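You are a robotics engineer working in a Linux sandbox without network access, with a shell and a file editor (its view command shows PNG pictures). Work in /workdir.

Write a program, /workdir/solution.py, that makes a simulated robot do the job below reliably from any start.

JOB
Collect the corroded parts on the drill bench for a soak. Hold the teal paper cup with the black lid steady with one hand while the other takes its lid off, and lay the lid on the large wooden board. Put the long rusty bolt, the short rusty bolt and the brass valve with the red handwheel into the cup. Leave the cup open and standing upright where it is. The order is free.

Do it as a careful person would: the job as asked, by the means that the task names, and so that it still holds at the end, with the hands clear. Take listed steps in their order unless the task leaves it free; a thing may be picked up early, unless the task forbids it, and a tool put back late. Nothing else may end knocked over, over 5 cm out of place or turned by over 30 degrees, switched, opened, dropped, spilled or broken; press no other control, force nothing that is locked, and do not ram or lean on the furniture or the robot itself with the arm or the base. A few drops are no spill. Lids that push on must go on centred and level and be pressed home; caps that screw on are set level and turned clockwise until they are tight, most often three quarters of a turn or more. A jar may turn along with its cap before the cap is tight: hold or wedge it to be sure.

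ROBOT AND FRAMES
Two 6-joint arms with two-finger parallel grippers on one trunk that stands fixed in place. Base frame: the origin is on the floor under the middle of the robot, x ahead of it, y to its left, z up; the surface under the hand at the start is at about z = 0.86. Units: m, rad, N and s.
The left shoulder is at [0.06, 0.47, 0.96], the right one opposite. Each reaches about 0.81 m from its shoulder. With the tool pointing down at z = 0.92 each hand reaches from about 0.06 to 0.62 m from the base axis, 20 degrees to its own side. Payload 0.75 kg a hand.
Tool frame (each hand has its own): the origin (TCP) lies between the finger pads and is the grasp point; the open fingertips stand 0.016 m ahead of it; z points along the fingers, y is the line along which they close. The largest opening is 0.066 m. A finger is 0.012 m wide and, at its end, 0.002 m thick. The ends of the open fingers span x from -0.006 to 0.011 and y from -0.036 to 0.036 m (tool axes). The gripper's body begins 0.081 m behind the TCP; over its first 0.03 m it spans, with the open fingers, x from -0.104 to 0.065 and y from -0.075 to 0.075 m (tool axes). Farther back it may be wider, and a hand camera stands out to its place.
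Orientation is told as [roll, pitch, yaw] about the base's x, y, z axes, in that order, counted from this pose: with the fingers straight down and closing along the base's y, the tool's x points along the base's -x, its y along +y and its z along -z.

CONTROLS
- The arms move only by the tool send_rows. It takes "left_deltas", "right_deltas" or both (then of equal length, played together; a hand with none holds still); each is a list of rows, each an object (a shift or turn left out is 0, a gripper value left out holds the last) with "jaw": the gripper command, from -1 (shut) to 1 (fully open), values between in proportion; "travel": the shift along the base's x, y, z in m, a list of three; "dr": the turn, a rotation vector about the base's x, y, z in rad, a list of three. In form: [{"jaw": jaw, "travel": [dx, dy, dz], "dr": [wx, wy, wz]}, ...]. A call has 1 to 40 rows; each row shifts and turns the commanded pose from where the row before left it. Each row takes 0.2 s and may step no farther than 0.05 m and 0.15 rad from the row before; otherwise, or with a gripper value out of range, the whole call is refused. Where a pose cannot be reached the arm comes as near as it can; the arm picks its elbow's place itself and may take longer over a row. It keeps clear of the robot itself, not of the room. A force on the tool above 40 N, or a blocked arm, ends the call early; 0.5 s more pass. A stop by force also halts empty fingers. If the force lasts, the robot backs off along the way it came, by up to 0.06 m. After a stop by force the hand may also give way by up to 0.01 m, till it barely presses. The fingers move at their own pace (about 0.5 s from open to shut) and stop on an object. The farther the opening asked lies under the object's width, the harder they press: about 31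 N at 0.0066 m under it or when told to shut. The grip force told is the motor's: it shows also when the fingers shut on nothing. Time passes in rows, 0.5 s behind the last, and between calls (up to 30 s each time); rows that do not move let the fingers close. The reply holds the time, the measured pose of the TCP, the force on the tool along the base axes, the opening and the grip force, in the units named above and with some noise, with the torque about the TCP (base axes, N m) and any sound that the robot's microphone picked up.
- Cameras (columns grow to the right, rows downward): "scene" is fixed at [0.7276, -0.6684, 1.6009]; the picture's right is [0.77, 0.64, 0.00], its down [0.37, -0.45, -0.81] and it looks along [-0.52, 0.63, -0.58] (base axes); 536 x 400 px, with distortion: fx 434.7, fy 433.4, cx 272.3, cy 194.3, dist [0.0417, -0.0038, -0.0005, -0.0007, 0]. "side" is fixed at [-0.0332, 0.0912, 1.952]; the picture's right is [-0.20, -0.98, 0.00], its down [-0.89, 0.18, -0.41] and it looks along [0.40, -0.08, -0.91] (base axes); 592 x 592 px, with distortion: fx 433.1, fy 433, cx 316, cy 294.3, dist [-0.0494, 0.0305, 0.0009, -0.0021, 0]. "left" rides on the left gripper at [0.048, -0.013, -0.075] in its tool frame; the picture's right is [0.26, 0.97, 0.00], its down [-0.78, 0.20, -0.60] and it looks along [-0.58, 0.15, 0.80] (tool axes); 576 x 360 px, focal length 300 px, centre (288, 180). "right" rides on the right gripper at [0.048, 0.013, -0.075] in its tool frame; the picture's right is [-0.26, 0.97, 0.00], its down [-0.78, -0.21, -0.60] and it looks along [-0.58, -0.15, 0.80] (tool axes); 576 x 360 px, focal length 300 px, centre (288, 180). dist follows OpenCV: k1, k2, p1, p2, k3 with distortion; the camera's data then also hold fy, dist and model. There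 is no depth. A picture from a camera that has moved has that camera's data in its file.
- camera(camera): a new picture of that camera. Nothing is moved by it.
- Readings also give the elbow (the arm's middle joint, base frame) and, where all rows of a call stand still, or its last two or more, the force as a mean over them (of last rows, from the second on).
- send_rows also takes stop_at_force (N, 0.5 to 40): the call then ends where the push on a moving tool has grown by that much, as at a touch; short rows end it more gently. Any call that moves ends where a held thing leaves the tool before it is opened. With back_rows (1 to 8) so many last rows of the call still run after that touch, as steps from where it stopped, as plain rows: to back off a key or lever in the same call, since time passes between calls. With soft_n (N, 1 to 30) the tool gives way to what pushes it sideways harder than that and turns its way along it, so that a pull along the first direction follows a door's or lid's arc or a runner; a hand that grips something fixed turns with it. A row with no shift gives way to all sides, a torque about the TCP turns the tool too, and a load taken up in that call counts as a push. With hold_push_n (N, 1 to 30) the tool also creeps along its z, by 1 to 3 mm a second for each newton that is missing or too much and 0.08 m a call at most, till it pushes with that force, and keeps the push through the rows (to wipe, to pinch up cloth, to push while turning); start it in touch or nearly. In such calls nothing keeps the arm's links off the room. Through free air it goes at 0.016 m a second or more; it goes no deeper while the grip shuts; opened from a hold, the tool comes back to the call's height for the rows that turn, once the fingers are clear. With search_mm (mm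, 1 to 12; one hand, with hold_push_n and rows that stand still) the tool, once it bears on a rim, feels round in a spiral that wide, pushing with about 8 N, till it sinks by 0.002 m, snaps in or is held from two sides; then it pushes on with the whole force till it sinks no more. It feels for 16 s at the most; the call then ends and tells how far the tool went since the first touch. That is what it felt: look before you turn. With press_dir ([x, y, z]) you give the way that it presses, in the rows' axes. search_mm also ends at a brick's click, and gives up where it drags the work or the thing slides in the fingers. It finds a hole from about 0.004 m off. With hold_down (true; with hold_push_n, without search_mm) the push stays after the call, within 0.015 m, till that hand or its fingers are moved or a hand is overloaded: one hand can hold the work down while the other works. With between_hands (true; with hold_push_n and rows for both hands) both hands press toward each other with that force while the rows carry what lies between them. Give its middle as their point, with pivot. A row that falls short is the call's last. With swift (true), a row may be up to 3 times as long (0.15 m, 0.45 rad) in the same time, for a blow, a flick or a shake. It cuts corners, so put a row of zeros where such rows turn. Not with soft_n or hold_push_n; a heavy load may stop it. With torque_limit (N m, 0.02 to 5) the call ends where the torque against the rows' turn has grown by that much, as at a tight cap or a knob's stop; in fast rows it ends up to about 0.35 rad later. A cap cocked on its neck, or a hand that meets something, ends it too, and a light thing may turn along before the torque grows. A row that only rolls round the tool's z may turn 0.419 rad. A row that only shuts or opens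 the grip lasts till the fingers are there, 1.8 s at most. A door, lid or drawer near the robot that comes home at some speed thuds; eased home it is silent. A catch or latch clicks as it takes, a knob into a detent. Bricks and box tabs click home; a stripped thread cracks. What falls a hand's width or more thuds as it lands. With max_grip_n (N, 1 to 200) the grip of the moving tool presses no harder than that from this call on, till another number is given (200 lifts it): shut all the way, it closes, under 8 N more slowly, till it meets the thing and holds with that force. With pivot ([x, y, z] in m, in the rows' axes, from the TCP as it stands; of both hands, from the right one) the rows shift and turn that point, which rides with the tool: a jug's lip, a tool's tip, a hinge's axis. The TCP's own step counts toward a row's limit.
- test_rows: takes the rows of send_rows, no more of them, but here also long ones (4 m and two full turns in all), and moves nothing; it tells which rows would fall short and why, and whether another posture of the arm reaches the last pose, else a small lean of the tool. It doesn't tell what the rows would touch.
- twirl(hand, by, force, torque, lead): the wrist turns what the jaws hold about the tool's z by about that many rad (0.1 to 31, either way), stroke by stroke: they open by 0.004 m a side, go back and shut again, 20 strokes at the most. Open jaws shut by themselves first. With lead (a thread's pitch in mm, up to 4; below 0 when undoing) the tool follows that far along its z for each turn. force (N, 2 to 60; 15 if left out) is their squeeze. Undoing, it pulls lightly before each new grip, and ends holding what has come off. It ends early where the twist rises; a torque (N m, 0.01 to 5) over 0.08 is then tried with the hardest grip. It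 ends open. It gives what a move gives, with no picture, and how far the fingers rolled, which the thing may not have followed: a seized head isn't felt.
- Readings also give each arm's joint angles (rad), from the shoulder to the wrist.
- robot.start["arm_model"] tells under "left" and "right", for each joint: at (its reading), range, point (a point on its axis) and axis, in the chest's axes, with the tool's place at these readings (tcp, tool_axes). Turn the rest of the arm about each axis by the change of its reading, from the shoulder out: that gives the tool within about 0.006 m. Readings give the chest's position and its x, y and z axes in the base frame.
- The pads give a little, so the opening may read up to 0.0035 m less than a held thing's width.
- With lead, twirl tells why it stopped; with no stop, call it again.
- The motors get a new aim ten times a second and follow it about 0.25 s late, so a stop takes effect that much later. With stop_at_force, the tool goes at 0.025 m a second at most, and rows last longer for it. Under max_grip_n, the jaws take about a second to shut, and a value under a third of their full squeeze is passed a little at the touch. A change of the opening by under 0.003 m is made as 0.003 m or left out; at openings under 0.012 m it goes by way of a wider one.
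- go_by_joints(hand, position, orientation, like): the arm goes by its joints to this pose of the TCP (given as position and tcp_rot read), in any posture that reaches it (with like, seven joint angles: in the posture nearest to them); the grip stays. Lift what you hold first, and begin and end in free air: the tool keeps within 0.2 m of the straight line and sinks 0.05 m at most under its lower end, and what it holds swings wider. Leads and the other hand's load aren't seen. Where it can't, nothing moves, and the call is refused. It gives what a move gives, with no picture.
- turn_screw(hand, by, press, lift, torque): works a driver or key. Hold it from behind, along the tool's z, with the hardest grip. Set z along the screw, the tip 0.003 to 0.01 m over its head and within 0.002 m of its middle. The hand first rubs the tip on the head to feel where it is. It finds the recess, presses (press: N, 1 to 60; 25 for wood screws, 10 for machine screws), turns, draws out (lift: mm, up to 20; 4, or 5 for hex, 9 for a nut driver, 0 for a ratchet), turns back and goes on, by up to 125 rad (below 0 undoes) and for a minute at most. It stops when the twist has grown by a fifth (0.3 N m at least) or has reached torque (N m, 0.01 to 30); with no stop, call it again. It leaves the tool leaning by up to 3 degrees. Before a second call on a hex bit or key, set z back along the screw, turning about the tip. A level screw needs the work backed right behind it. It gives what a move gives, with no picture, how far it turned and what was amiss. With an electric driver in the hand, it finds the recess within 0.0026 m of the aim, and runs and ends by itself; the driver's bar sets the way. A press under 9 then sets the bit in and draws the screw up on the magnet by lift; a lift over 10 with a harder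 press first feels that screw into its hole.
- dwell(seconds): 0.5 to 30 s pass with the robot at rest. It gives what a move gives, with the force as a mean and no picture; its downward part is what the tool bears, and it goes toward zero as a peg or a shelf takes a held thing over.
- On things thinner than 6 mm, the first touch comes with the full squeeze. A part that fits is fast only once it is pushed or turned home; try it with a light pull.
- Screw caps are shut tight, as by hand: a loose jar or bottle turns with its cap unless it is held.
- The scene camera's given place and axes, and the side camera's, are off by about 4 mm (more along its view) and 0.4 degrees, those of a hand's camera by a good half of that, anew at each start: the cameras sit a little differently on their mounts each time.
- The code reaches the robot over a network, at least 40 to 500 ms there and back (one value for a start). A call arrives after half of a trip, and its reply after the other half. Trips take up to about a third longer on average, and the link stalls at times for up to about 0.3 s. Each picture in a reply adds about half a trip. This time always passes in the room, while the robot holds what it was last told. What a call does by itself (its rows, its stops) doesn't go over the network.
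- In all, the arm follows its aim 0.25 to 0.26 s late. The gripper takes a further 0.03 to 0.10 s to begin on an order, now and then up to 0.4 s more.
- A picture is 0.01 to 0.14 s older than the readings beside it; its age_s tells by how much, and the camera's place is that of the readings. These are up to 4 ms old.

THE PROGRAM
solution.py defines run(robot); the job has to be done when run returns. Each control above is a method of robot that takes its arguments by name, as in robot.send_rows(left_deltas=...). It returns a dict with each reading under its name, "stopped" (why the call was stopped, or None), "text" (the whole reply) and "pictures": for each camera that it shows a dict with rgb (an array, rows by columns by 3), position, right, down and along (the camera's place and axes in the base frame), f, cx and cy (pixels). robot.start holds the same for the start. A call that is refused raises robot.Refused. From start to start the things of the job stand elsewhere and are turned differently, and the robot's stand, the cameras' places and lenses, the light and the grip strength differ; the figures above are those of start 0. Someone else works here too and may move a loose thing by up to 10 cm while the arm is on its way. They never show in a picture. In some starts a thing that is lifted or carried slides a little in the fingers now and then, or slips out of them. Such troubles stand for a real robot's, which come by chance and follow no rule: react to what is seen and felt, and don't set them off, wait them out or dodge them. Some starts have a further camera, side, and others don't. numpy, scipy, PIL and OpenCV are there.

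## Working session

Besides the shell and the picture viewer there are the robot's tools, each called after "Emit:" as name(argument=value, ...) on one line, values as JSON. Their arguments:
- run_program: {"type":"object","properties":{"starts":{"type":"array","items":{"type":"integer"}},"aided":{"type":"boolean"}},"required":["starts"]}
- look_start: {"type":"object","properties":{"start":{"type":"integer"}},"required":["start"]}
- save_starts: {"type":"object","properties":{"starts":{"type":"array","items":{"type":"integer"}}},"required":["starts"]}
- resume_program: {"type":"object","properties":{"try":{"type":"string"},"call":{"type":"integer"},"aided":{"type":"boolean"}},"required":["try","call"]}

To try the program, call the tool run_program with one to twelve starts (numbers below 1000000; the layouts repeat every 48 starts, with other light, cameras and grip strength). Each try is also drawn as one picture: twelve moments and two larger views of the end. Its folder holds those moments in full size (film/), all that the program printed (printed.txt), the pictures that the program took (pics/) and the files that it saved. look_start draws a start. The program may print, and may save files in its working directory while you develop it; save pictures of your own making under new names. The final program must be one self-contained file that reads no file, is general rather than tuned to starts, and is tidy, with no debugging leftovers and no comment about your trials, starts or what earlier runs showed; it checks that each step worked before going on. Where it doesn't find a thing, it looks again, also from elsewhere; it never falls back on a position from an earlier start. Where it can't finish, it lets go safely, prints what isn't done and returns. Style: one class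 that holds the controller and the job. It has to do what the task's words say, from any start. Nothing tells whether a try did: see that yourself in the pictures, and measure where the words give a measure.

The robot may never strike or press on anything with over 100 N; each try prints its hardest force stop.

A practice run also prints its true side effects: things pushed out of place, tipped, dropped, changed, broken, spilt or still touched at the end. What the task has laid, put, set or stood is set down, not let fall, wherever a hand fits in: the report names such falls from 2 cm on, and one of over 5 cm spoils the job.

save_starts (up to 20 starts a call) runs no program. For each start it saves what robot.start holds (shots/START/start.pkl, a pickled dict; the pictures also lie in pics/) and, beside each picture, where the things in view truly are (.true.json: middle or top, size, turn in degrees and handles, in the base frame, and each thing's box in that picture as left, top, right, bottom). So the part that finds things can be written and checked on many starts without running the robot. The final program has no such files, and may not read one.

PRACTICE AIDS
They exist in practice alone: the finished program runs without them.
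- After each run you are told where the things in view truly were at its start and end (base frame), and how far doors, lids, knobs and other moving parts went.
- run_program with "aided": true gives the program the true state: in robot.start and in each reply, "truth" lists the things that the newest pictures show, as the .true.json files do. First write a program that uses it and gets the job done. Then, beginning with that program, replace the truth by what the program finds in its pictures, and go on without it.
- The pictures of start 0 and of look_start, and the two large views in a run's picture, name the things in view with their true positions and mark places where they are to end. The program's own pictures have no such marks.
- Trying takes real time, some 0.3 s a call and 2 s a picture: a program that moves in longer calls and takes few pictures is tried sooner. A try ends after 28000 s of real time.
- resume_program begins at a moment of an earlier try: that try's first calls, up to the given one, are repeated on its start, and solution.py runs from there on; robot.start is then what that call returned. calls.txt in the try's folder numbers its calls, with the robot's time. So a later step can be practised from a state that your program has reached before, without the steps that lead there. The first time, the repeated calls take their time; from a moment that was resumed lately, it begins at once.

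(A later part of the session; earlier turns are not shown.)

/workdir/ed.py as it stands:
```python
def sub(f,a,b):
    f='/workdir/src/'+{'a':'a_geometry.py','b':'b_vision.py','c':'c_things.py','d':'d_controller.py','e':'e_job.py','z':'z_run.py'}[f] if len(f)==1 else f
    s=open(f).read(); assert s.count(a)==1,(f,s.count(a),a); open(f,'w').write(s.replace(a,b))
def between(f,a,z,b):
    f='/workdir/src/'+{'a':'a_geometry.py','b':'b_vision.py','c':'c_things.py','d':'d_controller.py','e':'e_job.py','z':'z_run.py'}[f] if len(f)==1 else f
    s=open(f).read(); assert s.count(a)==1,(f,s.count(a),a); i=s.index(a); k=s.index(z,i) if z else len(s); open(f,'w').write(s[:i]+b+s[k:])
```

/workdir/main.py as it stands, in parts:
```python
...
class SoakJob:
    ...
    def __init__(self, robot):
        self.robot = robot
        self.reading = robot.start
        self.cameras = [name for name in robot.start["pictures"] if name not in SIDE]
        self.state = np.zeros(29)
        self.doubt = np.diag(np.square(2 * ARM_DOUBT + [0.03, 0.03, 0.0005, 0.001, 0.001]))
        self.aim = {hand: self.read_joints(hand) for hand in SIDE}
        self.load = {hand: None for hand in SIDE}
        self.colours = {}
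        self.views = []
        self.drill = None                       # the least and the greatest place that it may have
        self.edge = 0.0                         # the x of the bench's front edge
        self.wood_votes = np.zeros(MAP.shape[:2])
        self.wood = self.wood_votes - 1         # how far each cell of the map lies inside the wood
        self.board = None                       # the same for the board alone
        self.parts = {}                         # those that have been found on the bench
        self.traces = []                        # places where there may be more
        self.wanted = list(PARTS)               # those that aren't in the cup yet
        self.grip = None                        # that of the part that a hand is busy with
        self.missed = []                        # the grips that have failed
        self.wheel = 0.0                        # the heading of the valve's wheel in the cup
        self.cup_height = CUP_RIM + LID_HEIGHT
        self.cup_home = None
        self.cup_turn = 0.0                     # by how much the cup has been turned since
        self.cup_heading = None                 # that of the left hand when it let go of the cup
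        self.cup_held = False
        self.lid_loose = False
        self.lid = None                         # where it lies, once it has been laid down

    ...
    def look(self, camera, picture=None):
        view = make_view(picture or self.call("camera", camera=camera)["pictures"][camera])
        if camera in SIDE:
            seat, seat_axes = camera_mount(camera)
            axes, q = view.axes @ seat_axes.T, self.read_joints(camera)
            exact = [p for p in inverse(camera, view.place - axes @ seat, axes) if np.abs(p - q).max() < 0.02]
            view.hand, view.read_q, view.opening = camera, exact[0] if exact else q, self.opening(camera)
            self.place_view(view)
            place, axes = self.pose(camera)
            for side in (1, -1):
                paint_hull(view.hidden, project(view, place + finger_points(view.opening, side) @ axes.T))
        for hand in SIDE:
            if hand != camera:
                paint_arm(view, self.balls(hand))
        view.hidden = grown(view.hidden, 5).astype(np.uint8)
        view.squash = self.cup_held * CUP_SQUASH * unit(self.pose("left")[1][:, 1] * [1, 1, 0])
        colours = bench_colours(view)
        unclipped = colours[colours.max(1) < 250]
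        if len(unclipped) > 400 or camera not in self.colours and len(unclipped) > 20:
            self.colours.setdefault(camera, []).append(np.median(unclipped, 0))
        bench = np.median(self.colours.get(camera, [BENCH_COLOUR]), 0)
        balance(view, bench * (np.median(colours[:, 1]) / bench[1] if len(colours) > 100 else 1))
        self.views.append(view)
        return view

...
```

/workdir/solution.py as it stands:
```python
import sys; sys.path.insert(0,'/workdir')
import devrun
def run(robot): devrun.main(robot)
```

```bash
cd /workdir && cat src/c_things.py
```

```text
def on_map(view, mask, height):
    """A view's mask as it falls on the bench's map at a height; hidden cells are left out."""
    pixels = project(view, MAP + (height - TABLE) * UP).astype(np.float32)
    steep = view.place[2] - height > 0.4 * norm(MAP[..., :2] - view.place[:2])
    return steep & (cv2.remap((mask & (view.hidden == 0)).astype(np.uint8), pixels, None, cv2.INTER_NEAREST) > 0)


def closed(mask, gap):
    """A mask on the map with its gaps up to this width filled."""
    return cv2.morphologyEx(mask.astype(np.uint8), cv2.MORPH_CLOSE, np.ones((int(gap / CELL) | 1,) * 2)) > 0


def opened(mask, width):
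    """A mask on the map without what is narrower than this."""
    return ~closed(~mask, width)


def wood_evidence(view):
    """For each cell of the map: 1 if the view shows a piece of wood on it, -1 if bare bench, else 0."""
    wood = np.all([closed(on_map(view, view.wood, z), 0.02) for z in (TABLE + 0.003, BOARD_TOP)], axis=0)
    pale = view.bench & (view.red - view.blue < 0.1)
    bare = on_map(view, pale, TABLE) | on_map(view, pale, BOARD_TOP)
    return np.where(wood & (MAP[..., 0] > view.edge + 0.02), 1.0, -1.0 * bare)


def fit_board(votes):
    """How far each cell of the map lies inside the board that fits the votes best; None if none does."""
    def inside(offsets, angle):
        return (BOARD_SIZE / 2 - np.abs(offsets @ about_z(angle)[:2, :2])).min(-1)

    votes, fits = np.sign(votes), []
    for angle in np.arange(18) * np.pi / 18:
        depth = inside(CELL * np.moveaxis(np.mgrid[-45:46, -45:46], 0, -1), angle)
        within, around = (cv2.filter2D(votes, -1, kernel / kernel.sum(), borderType=cv2.BORDER_CONSTANT)
                          for kernel in (depth > 0, (depth <= 0) & (depth > -0.02)))
        best = np.unravel_index((within - 0.5 * around).argmax(), votes.shape)
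        fits.append((within[best] - 0.5 * around[best], within[best], MAP[best][:2], angle))
    _, share, middle, angle = max(fits, key=lambda fit: fit[0])
    return inside(MAP[..., :2] - middle, angle) if share > 0.45 else None


def distances(mask):
    """How far each cell of the map lies inside a mask (m)."""
    return CELL * cv2.distanceTransform(np.pad(mask, 1, "edge").astype(np.uint8), cv2.DIST_L2, 5)[1:-1, 1:-1]


def map_value(field, points):
    cells = np.clip(np.round((points[..., :2] - MAP[0, 0, :2]) / CELL).astype(int), 0, np.array(field.shape) - 1)
    return field[cells[..., 0], cells[..., 1]]


def drill_evidence(view):
    """How much more dark than bright bench the drill's outline would cover at each of its places (m2)."""
    votes = ((1.0 * view.grey - (view.bench & (view.light > -0.3))) * (view.hidden == 0))[::4, ::4]
    ground = at_height(view, 4 * np.argwhere(np.ones_like(votes))[:, ::-1], TABLE)
    on_bench = (depth_in(view, ground) > 0) & np.all(np.abs(ground[:, :2] - [0.57, 0.5]) < [0.24, 0.6], 1)
    votes *= on_bench.reshape(votes.shape)
    corners = np.array([list(product(*box.reshape(2, 3).T)) for box in DRILL[:3]])
    covered = [votes[reduce(paint_hull, boxes, np.zeros(votes.shape, np.uint8)) > 0].sum()
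               for boxes in project(view, DRILL_PLACES[:, None, None] + corners) / 4]
    return covered * (4 * norm(DRILL_PLACES + TABLE * UP - view.place) / view.lens[0, 0]) ** 2


def cover(view, balls, pixels):
    """How much of each pixel the balls cover."""
    radii = balls[:, 3] * view.lens[0, 0] / np.maximum(depth_in(view, balls[:, :3]), 0.02)
    offsets = pixels[:, None] - project(view, balls[:, :3])
    return np.clip(radii + 0.5 - np.sqrt(np.einsum("ijk,ijk->ij", offsets, offsets)), 0, 1)


def fit_part(view, guesses):
    """Moves the best of the guessed parts till its outline covers the most of its colours.

    Shares of that outline's area: found is on those colours, missed on bare ground, beside left out.
    """
    name, middle = guesses[0].name, np.r_[guesses[0].place, guesses[0].support + 0.015]
    scale = view.lens[0, 0] / max(depth_in(view, middle), 0.05)
    steps = np.arange(-0.13 * scale, 0.13 * scale, max(1, round(0.0018 * scale)))
    pixels = np.round(project(view, middle) + np.stack(np.meshgrid(steps, steps), -1).reshape(-1, 2))
    reach = np.vstack([part_balls(guess) for guess in guesses]) + [0, 0, 0, 0.018]
    pixels = pixels[cover(view, reach[::1 + len(reach) // 60], pixels).max(1) > 0]
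    free = view.hidden == 0
    colours = (view.brass, view.wheel) if name == "valve" else (view.rust,)
    inside = at_height(view, pixels, middle[2])[:, 0] - view.edge
    match = np.stack([sample(colour & free, pixels) * (inside > -0.025) for colour in colours], -1)
    ground = np.maximum(sample(view.bench | view.wood, pixels), inside < 0.015)
    ground *= sample(free, pixels) * (1 - match.max(1))
    wheel = PARTS[name].balls[:, 2] > 0.03

    def rated(part, way=0.0, angle=0.0):
        part = SimpleNamespace(**{**vars(part), "place": part.place + way, "heading": part.heading + angle})
        covered = cover(view, part_balls(part), pixels)
        rim = covered[:, wheel].max(1, initial=0)
        body = covered[:, ~wheel].max(1) * (1 - rim)
        sums = (body @ match.max(1) + rim @ match[:, -1], body @ ground + rim @ (ground + match[:, 0]),
                (1 - body - rim) @ match.max(1))
        part.found, part.missed, part.beside = np.array(sums) / ((body + rim).sum() + 1e-6)
        part.score = sums[0] - sums[1]
        return part

    def refined(part):
        for step in (0.006, 0.003, 0.0015, 0.0007):
            for _ in range(6):
                along = step * level(part.heading)[:2]
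                moves = ((along, 0), (along[::-1] * [-1, 1], 0), (0 * along, step / 0.03))
                best = max((rated(part, sign * way, sign * by) for way, by in moves for sign in (1, -1)), key=score)
                if best.score < part.score + 700 * step:    # a bolt with both ends hidden is to stay put
                    break
                part = best
        return part

    score = attrgetter("score")
    part = max(map(refined, sorted(map(rated, guesses), key=score)[-3:]), key=score)
    ring = cover(view, part_balls(part) + [0, 0, 0, 0.01], pixels).max(1) - cover(view, part_balls(part), pixels).max(1)
    part.clear = ring @ ground / (ring.sum() + 1e-6)
    if name != "valve":
        ends = cover(view, part_balls(part)[[0, -1]] + np.outer([-0.015, 0.018], [*level(part.heading), 0]), pixels)
        part.clear = min(part.clear, 0.2 + (ground @ ends / (ends.sum(0) + 1e-6)).min())
    least, most = (0.5, 0.4) if name == "valve" else (0.7, 0.2)
    if norm(part.place - view.cup[:2]) < 0.1 and part.found > least + 0.12 and part.beside < 0.3:
        part.clear = 1.0                        # the cup hides and shades the ground beside it
    part.whole = min(part.found, part.clear) > least and part.missed < most and part.beside < 0.5
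    part.near = view.hand is not None
    return part


def fit_hold(view, name, hold, place, axes):
    """A held part's origin and axes in the tool frame, as it has turned and slid between the fingers."""
    warm = (view.red - view.blue > 0.08) & ~view.teal
    votes = [2 * mask - 1 for mask in (warm, warm & (view.red + view.blue > 0.05))]
    ring, pads = level(np.arange(12) * np.pi / 6), 0.008 * UP
    drums = [(np.roll(np.vstack([radius * ring + end * UP for end in ends]), axis + 1, 1), reddish)
             for axis, *ends, radius, reddish in PARTS[name].drums]

    def moved(by):
        pivot = about_y(by[1] / 0.04)
        return pivot @ (hold[0] - pads) + pads + by * [1, 0, 1], pivot @ hold[1]

    def score(by):
        (origin, own_axes), masks = moved(by), np.zeros((2, *warm.shape), np.uint8)
        for points, reddish in drums:
            paint_hull(masks[int(reddish)], project(view, place + (origin + points @ own_axes.T) @ axes.T))
        return votes[0][masks[0] > masks[1]].sum() + votes[1][masks[1] > 0].sum() - 30000 * norm(by * [1, 0.5, 1])

    best = max(np.array(list(product((-0.01, 0, 0.01), np.arange(-0.03, 0.061, 0.01), (-0.005, 0, 0.005)))), key=score)
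    for step in np.repeat((0.004, 0.002, 0.001), 3):
        best = max(best + step * np.array(list(product((0, 1, -1), repeat=3))), key=score)
    return moved(best)


def patches(view, mask, least, most):
    """The pixels of each patch of a mask that lies on the bench and is of about this area (m2)."""
    pixels = np.argwhere(mask & (view.hidden == 0))[:, ::-1]
    if not len(pixels):
        return
    places = at_height(view, pixels, TABLE + 0.015)
    depths, mask = depth_in(view, places), np.zeros_like(mask)
    steep = view.place[2] - TABLE > 0.45 * norm(places - view.place)
    keep = steep & (depths > 0) & (places[:, 0] > view.edge - 0.025)
    pixels, places, depths = pixels[keep], places[keep], depths[keep]
    mask[pixels[:, 1], pixels[:, 0]] = True
    labels = cv2.connectedComponents(grown(mask, 1).astype(np.uint8))[1][pixels[:, 1], pixels[:, 0]]
    for label in np.flatnonzero(np.bincount(labels) > 8):
        own = labels == label
        x, y, _ = places[own].mean(0)
        if least < np.sum((depths[own] / view.lens[0, 0]) ** 2) < most and view.edge < x < 0.8 and abs(y) < 0.68:
            yield pixels[own]


def rust_patches(view, off_wheel, least):
    """The patches of rust, which is redder than wood in the shade, some pixels off the valve's wheel."""
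    return [pixels for pixels in patches(view, view.rust & ~grown(view.wheel, off_wheel), least, 0.003)
            if np.median(sample(view.red + view.blue, pixels)) > (0.1 if view.hand else 0.07)]


def find_parts(view, names, wood):
    """The best fit of each of these parts that a view shows as a whole, on the bench or on the wood."""
    def guess(name, place, heading, roll=0.0):
        return SimpleNamespace(name=name, place=place[:2], heading=heading, roll=roll, support=support)

    def support_of(pixels):
        return BOARD_TOP if map_value(wood, at_height(view, pixels.mean(0), BOARD_TOP + 0.01)[0]) > 0.01 else TABLE

    fits = []
    for pixels in rust_patches(view, 2, 0.0003) if set(names) - {"valve"} else ():
        support = support_of(pixels)
        points = at_height(view, pixels, support + 0.008)
        along = np.linalg.svd(points - points.mean(0), full_matrices=False)[2][0]
        first, last = np.percentile((points - points.mean(0)) @ along, [1, 99])
        name, half = ("long bolt", 0.054) if last - first > 0.092 else ("short bolt", 0.039)
        if name in names and 0.05 < last - first < 0.14:
            fits.append(fit_part(view, [guess(name, points.mean(0) + by * along, heading_of(along) + flip)
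                                        for by in (first + half, last - half) for flip in (0, np.pi)]))
    for pixels in patches(view, view.wheel, 0.00005, 0.002) if "valve" in names else ():
        support, guesses = support_of(pixels), []
        for heading, roll in product(np.arange(12) * np.pi / 6, PARTS["valve"].rolls):
            origin, axes = part_pose(guess("valve", np.zeros(2), heading, roll))
            hub = origin + 0.038 * axes[:, 2]
            guesses.append(guess("valve", at_height(view, pixels.mean(0), hub[2])[0] - hub, heading, roll))
        fits.append(fit_part(view, guesses))
    return {fit.name: fit for fit in sorted(fits, key=lambda fit: fit.found - fit.missed - fit.beside) if fit.whole}


def find_traces(view, names, wood):
    """Places on the bench that show the colours of these parts."""
    found = chain(patches(view, view.wheel, 0.00015, 0.003) if "valve" in names else (),
                  rust_patches(view, 4, 0.00015) if set(names) - {"valve"} else ())
    places = [at_height(view, pixels.mean(0), TABLE + 0.02)[0, :2] for pixels in found]
    return [place for place in places
            if place[0] < 0.7 and abs(place[1] + 0.1) < 0.5 and map_value(wood, place) < -0.02]


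def find_lid(view, near):
    """The middle of the lid if a view shows it lying within 6 cm of a place, else None.

    It is told by the round edge of its top and by that top being smooth and colder in colour than paper.
    """
    cells = 0.001 * np.dstack(np.mgrid[-110:111, -110:111, :1])
    pixels = project(view, near + cells + LID_HEIGHT * UP)
    rise = np.array(np.gradient(sample(view.light, pixels)))
    rise /= np.hypot(np.hypot(*rise), 0.03)
    radius, (x, y, _) = norm(cells[60:-60, 60:-60]), np.moveaxis(unit(cells[60:-60, 60:-60]), -1, 0)

    def mean(image, where, weight=1.0):
        return cv2.filter2D(image.astype(float), -1, weight * where / where.sum())[50:-50, 50:-50]

    ring = np.abs(radius - LID_TOP) < 0.001
    edge = mean(rise[0] ** 2, ring, x * x) + mean(rise[0] * rise[1], ring, 2 * x * y) + mean(rise[1] ** 2, ring, y * y)
    plain = mean(sample(view.cold, pixels) * (1 - np.sum(rise ** 2, 0)), radius < LID_TOP - 0.005)
    best = np.unravel_index((edge + 2 * plain).argmax(), edge.shape)
    return near + cells[50:-50, 50:-50][best] if edge[best] > 0.6 and plain[best] > 0.45 else None


def through_mouth(view, cup):
    """The pixels that look into the cup, and the area that each covers there (m2)."""
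    mouth = on_cup(cup, np.arange(16) * np.pi / 8, CUP_RIM, 0.04)
    depth = depth_in(view, on_cup(cup, 0, CUP_RIM / 2, 0))
    return paint_hull(np.zeros_like(view.hidden), project(view, mouth)) > 0, (depth / view.lens[0, 0]) ** 2


def count_in_cup(view, cup):
    """How many valves and how many bolts a view shows in the cup."""
    inside, area = through_mouth(view, cup)
    rust = cv2.morphologyEx(np.uint8(inside & view.brown & ~grown(view.wheel, 3)), cv2.MORPH_OPEN, np.ones((3, 3)))
    sizes = area * cv2.connectedComponentsWithStats(rust, connectivity=4)[2][1:, 4]
    return int(area * np.sum(inside & view.brass) > 0.0002), np.sum(sizes > 0.00005)
```

```bash
cd /workdir && sed -n '/take_lid/,$p' runs/072_start158/log.txt | sed -n 1,60p | cut -c1-200; echo; grep -n "" runs/072_start161/log.txt | sed -n '20,90p' | cut -c1-170
```

```text
 99   156  <take_lid(0) True from 77 cup[322,166,941]y-46t0 lid[327,172,1078]y-46t13
104   163   notice scene w0.080
105   163   notice side w0.080
106   163   notice right w0.080
116   184  <lay_lid(0.89) True from 99 cup[323,167,941]y-46t0 lid[531,131,898]y-67t0
116   184 <open_cup() True from 56 cup[323,167,941]y-46t0 lid[531,131,898]y-67t0
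119   188   notice right w0.080
119   188  <look_at([524,128,890]) view from 116 
119   188 <lid_on_board() True from 116 cup[323,167,941]y-46t0 lid[531,131,898]y-67t0
125   198  closed l [311,174,888] F [ 1. -6. -6.] op 0.0583 11.8 cup[322,168,943]y-46t1 lid[531,131,898]y-67t0
126   199 <regrip_cup() True from 119 cup[322,168,942]y-45t1 lid[531,131,898]y-67t0
130   206  sight right True False [323,169,941] [-0.1 -0. ] cup[322,168,941]y-46t0
130   206 <calibrate(right,1) True from 126 
135   215   notice right w0.080
139   220   notice right w0.080
144   229   inhand valve send_rows [39,-4,-15] op 0.0295 21.8 dip 76 xup -0.24 t 0
145   230   closed r [389,-246,883] F [8. 8. 3.] op 0.0295 22.3 cup[322,168,941]y-46t0 valve[362,-215,888]y134t0
146   232   inhand valve send_rows [44,-1,-1] op 0.0276 22.1 dip 76 xup -0.24 t 22
147   233   NOTE send_rows stopped in row 2 (right hand): the held thing left []
147   233   inhand valve send_rows [48,-4,24] op 0.0 15.2 dip 76 xup -0.24 t 0
147   233  <pick(right,valve) None from 130 cup[322,168,941]y-46t0 valve[360,-205,888]y152t0
148   235  <free_from_part() True from 147 cup[322,168,941]y-46t0 valve[360,-205,888]y152t0
149   235   notice scene w0.080
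150   235   notice side w0.080
154   241    notice right w0.080 v:[0,1]-1d f0.89m0.06b0.14c0.85 l:[-1,-1]1d f0.92m0.04b0.05c0.91 s:[0,0]0d f0.92m0.05b0.06c0.85
154   241   <look_at([404,-266]) view from 150 
154   241  <survey(['valve'],[404,-266]) True from 148 
159   250   notice right w0.080 v:[-1,1]1d f0.92m0.06b0.17c0.75
162   254   notice right w0.080 v:[-2,2]-2d f0.92m0.04b0.36c0.80
165   260   inhand valve send_rows [-26,0,1] op 0.0317 21.6 dip 76 xup -0.24 t 0
166   261   closed r [338,-192,883] F [0. 1. 0.] op 0.0318 22.2 cup[322,169,941]y-46t0 valve[360,-205,888]y152t0
167   263   NOTE send_rows stopped in row 5 (right hand): the held thing left []
167   263   inhand valve send_rows [-23,-1,31] op 0.0 17.4 dip 76 xup -0.24 t 0
168   265   inhand valve send_rows [-2,-10,82] op 0.0 17.7 dip 76 xup -0.25 t 0
168   265  <pick(right,valve) None from 154 cup[322,169,941]y-46t0 valve[357,-204,888]y150t0
169   267  <free_from_part() True from 168 cup[322,169,941]y-46t0 valve[357,-204,888]y150t0
170   267   notice scene w0.080 v:[6,-5]0d f0.79m0.05b0.22c0.66
171   267   notice side w0.080
175   278    notice right w0.076 v:[0,0]0d f0.86m0.09b0.13c0.85 s:[0,0]0d f0.90m0.05b0.05c0.95
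175   278   <look_at([363,-209]) view from 171 
175   278  <survey(['valve'],[360,-204]) True from 169 
180   288   notice right w0.076 v:[-1,1]-1d f0.92m0.05b0.16c0.74
182   292   notice right w0.076 v:[-1,1]-1d f0.94m0.03b0.35c0.76
185   298   inhand valve send_rows [-25,0,1] op 0.0317 22.5 dip 76 xup -0.25 t 0
186   300   closed r [336,-192,883] F [ 7.  7. -1.] op 0.0317 22.1 cup[322,169,941]y-46t0 valve[357,-205,888]y151t0
188   305  <pick(right,valve) {end=3.14 roll=0.00 tilt=0.25 lean=0.00} from 175 cup[322,169,941]y-46t0 valve[363,-195,972]y149t10
189   307   REFUSED go_by_joints it found no way there; nothing moved [ 55.  18.  84. 134. -38. -25.] [58. 27. 69. 98. -2. 45.]
190   311   REFUSED go_by_joints it found no way there; nothing moved [ 57.  27.  70. 102.  -3.  39.] [ 61.  36.  56.  65.  33. 111.]
197   322   SLID valve 12 dip 24.0 q [57. 68. 32.] F 11.0
204   332   hover valve 1 dip 26.0 q [51. 28. 32.] F 12.0
209   344  <put_in_cup({end=3.14 roll=0.00 tilt=0.25 lean=0.00}) True from 188 cup[322,169,941]y-47t1 valve[324,171,929]y55t85
210   348  <free_from_part() True from 209 cup[322,169,941]y-47t1 valve[324,172,926]y59t85
214   354    notice right w0.076
214   354   <look_at([323,169,942],0.24) view from 210 
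214   354   shows right 1 0 [-8,-28,158] cold 0.1
214   354  <lies_in_cup(valve) True from 210 cup[322,169,941]y-47t0 valve[324,172,923]y62t85
214   354  INCUP 214 -101 v[-3,1,923]y62t85
214   354 <collect(valve) True from 130 cup[322,169,941]y-47t0 valve[324,172,923]y62t85
220   366   notice right w0.076 l:[1,-1]-0d f0.48m0.01b0.03c0.20 s:[1,1]0d f1.00m0.00b0.30c0.32
223   371   notice right w0.076 l:[1,-1]-0d f0.82m0.04b0.03c0.20

20: 47    66    notice right w0.078 l:[8,-2]0d f0.89m0.01b0.06c0.88
21: 47    66   <look_at([314,177]) view from 44 
22: 50    69    notice right w0.080 v:[6,-2]-1d f0.86m0.07b0.42c0.83
23: 50    69   <look_at([411,-95]) view from 47 
24: 53    72    notice right w0.080 l:[10,1]2d f0.56m0.01b0.02c0.20
25: 53    72   <look_at([288,-49]) view from 50 
26: 56    75    notice right w0.080 v:[6,-2]1d f0.89m0.06b0.33c0.75
27: 56    75   <look_at([330,-100]) view from 53 
28: 59    78    notice right w0.082
29: 59    78   <look_at([330,-300]) view from 56 
30: 63    82    notice right w0.082 v:[5,0]0d f0.63m0.02b0.16c0.15 l:[9,-2]2d f0.88m0.01b0.07c0.86
31: 63    82   <look_at([330,100]) view from 59 
32: 67    86    notice right w0.082
33: 67    86   <look_at([330,-480]) view from 63 
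34: 72    91    notice left w0.082 l:[7,0]0d f0.73m0.07b0.03c0.20
35: 76    96    <rest(left) True from 72 
36: 76    96   <look_at([330,280]) view from 67 
37: 80   100    notice right w0.082 v:[6,-2]-3d f0.68m0.10b0.10c0.85
38: 80   100   <look_at([470,-100]) view from 76 
39: 83   103    notice right w0.082 v:[6,-4]-4d f0.81m0.02b0.22c0.34
40: 83   103   <look_at([470,-300]) view from 80 
41: 87   107    notice right w0.082 l:[8,-2]1d f0.95m0.02b0.06c0.81
42: 87   107   <look_at([470,100]) view from 83 
43: 91   111    notice right w0.082
44: 91   111   <look_at([470,-480]) view from 87 
45: 95   115    notice left w0.082 l:[7,1]-1d f0.91m0.08b0.02c0.43
46: 98   119    <rest(left) True from 95 
47: 98   119   <look_at([470,280]) view from 91 
48:102   123    notice right w0.081 v:[8,-4]-3d f0.45m0.12b0.16c0.32
49:102   123   <look_at([610,-100]) view from 98 
50:105   126    notice right w0.080
51:105   126   <look_at([610,-300]) view from 102 
52:109   130    notice right w0.080
53:109   130   <look_at([610,100]) view from 105 
54:113   136    notice right w0.080
55:113   136   <look_at([610,-480]) view from 109 
56:120   144    notice left w0.080
57:126   152    <rest(left) True from 120 
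58:126   152   <look_at([610,280]) view from 113 
59:126   152  <survey(['valve', 'long bolt', 'short bolt']) False from 38 
60:130   155    notice right w0.080
61:130   155   <look_at([602,-56,860],0.36) view from 126 
62:130   155  <find_board() True from 126 cup[519,320,941]y136t0 lid[519,320,1032]y136t0
63:130   155 <prepare() True from 0 cup[519,320,941]y136t0 lid[519,320,1032]y136t0
64:130   155 drill [550,500,0,550,500,0] [0.54, 0.505, 1.041]
65:136   163   sight left True False [526,318,941] [-0.  0.] cup[519,320,941]y136t0
66:138   167   sight left True False [526,318,941] [-0.  0.] cup[519,320,941]y136t0
67:143   172   sight left True False [526,318,941] [-0.  0.] cup[519,320,941]y136t0
68:146   177   closed l [515,318,889] F [-8.  3.  3.] op 0.0599 11.9 cup[524,318,941]y134t0 lid[524,318,1032]y134t0
69:150   182  <hold_cup() True from 130 cup[525,318,941]y134t0 lid[525,318,1032]y134t0
70:163   206     closed l [467,101,888] F [ 1. -1. -8.] op 0.0585 11.1 cup[477,103,943]y134t0 lid[476,103,1034]y134t0
71:164   206    <regrip_cup() True from 157 cup[478,102,941]y134t0 lid[478,102,1032]y134t0
72:164   206   <move_cup(..) True from 150 cup[478,102,941]y134t0 lid[478,102,1032]y134t0
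73:167   210    sight right True False [484,100,941] [0.1 0.1] cup[478,102,941]y134t0
74:171   219    sight right True False [484,100,941] [0. 0.] cup[478,101,941]y134t0
75:171   219   <calibrate(right,2) True from 164 
76:171   219   cal left [ 1.51  0.02 -0.03 -4.2  -1.6   1.24] [ 2.   1.3 -2.8] sd [0.16 0.15 0.15 0.06 0.05 0.24] [0.3 0.3 0.5]
77:171   219   cal right [ 0.36  0.01 -0.14 -1.49 -0.82 -1.51] [-0.4  1.7  4. ] sd [0.07 0.15 0.21 0.11 0.06 0.21] [0.4 0.4 0.9]
78:171   219  <bring_cup_in_reach() True from 150 cup[478,101,941]y134t0 lid[478,102,1032]y134t0
79:175   224   sight right True False [484,99,941] [0. 0.] cup[479,101,941]y134t0
80:182   233   NOTE send_rows  ['heard: pop']
81:187   244   inhand lid send_rows [5,-1,31] op 0.0154 8.8 dip 12 xup 0.0 t 13
82:188   245   closed r [481,75,1057] F [-6. -6.  1.] op 0.0154 9.4 cup[480,102,941]y134t1 lid[480,105,1050]y137t13
83:189   247  <take_lid(0) True from 171 cup[480,102,941]y134t1 lid[479,94,1089]y137t13
84:193   252   notice scene w0.080
85:194   252   notice side w0.080 s:[-1,-5]0d f0.81m0.19b0.05c0.99
86:195   252   notice right w0.080
87:203   269  <lay_lid(0.89) True from 189 cup[480,101,941]y134t0 lid[560,-62,898]y113t0
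88:203   269 <open_cup() True from 130 cup[480,101,941]y134t0 lid[560,-62,898]y113t0
89:207   273   notice right w0.079
90:207   273  <look_at([572,-52,890]) view from 203 
```

```bash
cd /workdir && python - <<'E'
from ed import *
sub('d','        self.views = []\n','        self.views = []                         # the latest ones\n')
sub('d','        self.views.append(view)\n','        self.views = self.views[-23:] + [view]\n')
E
python -c "import devrun" && cp main.py solution.py && python -m pyflakes solution.py 2>&1 | head; awk 'length>120' solution.py | wc -l; python -c "import solution; print(solution.run)"; grep -nE "open\(['\"]|pickle|truth|print\(" solution.py
```

```text
python3.13: No module named pyflakes
0
<function run at 0x7fb69ecdb880>
1350:            self.open("left")
1393:        self.open("left")
1401:        self.open("left")
1467:        self.open("right")
1479:            self.open("right", opening)
1481:                self.open("right", max(opening - 0.008, 0.024))
1503:        self.open("right")
1531:            self.open("right")
1567:            self.open("right", opening)
1851:            print(f"{step.__name__} was cut short: {error!r}")
1864:        print("Not done, or not seen to be: " + "; ".join(undone) if undone else "The job is done.")
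```

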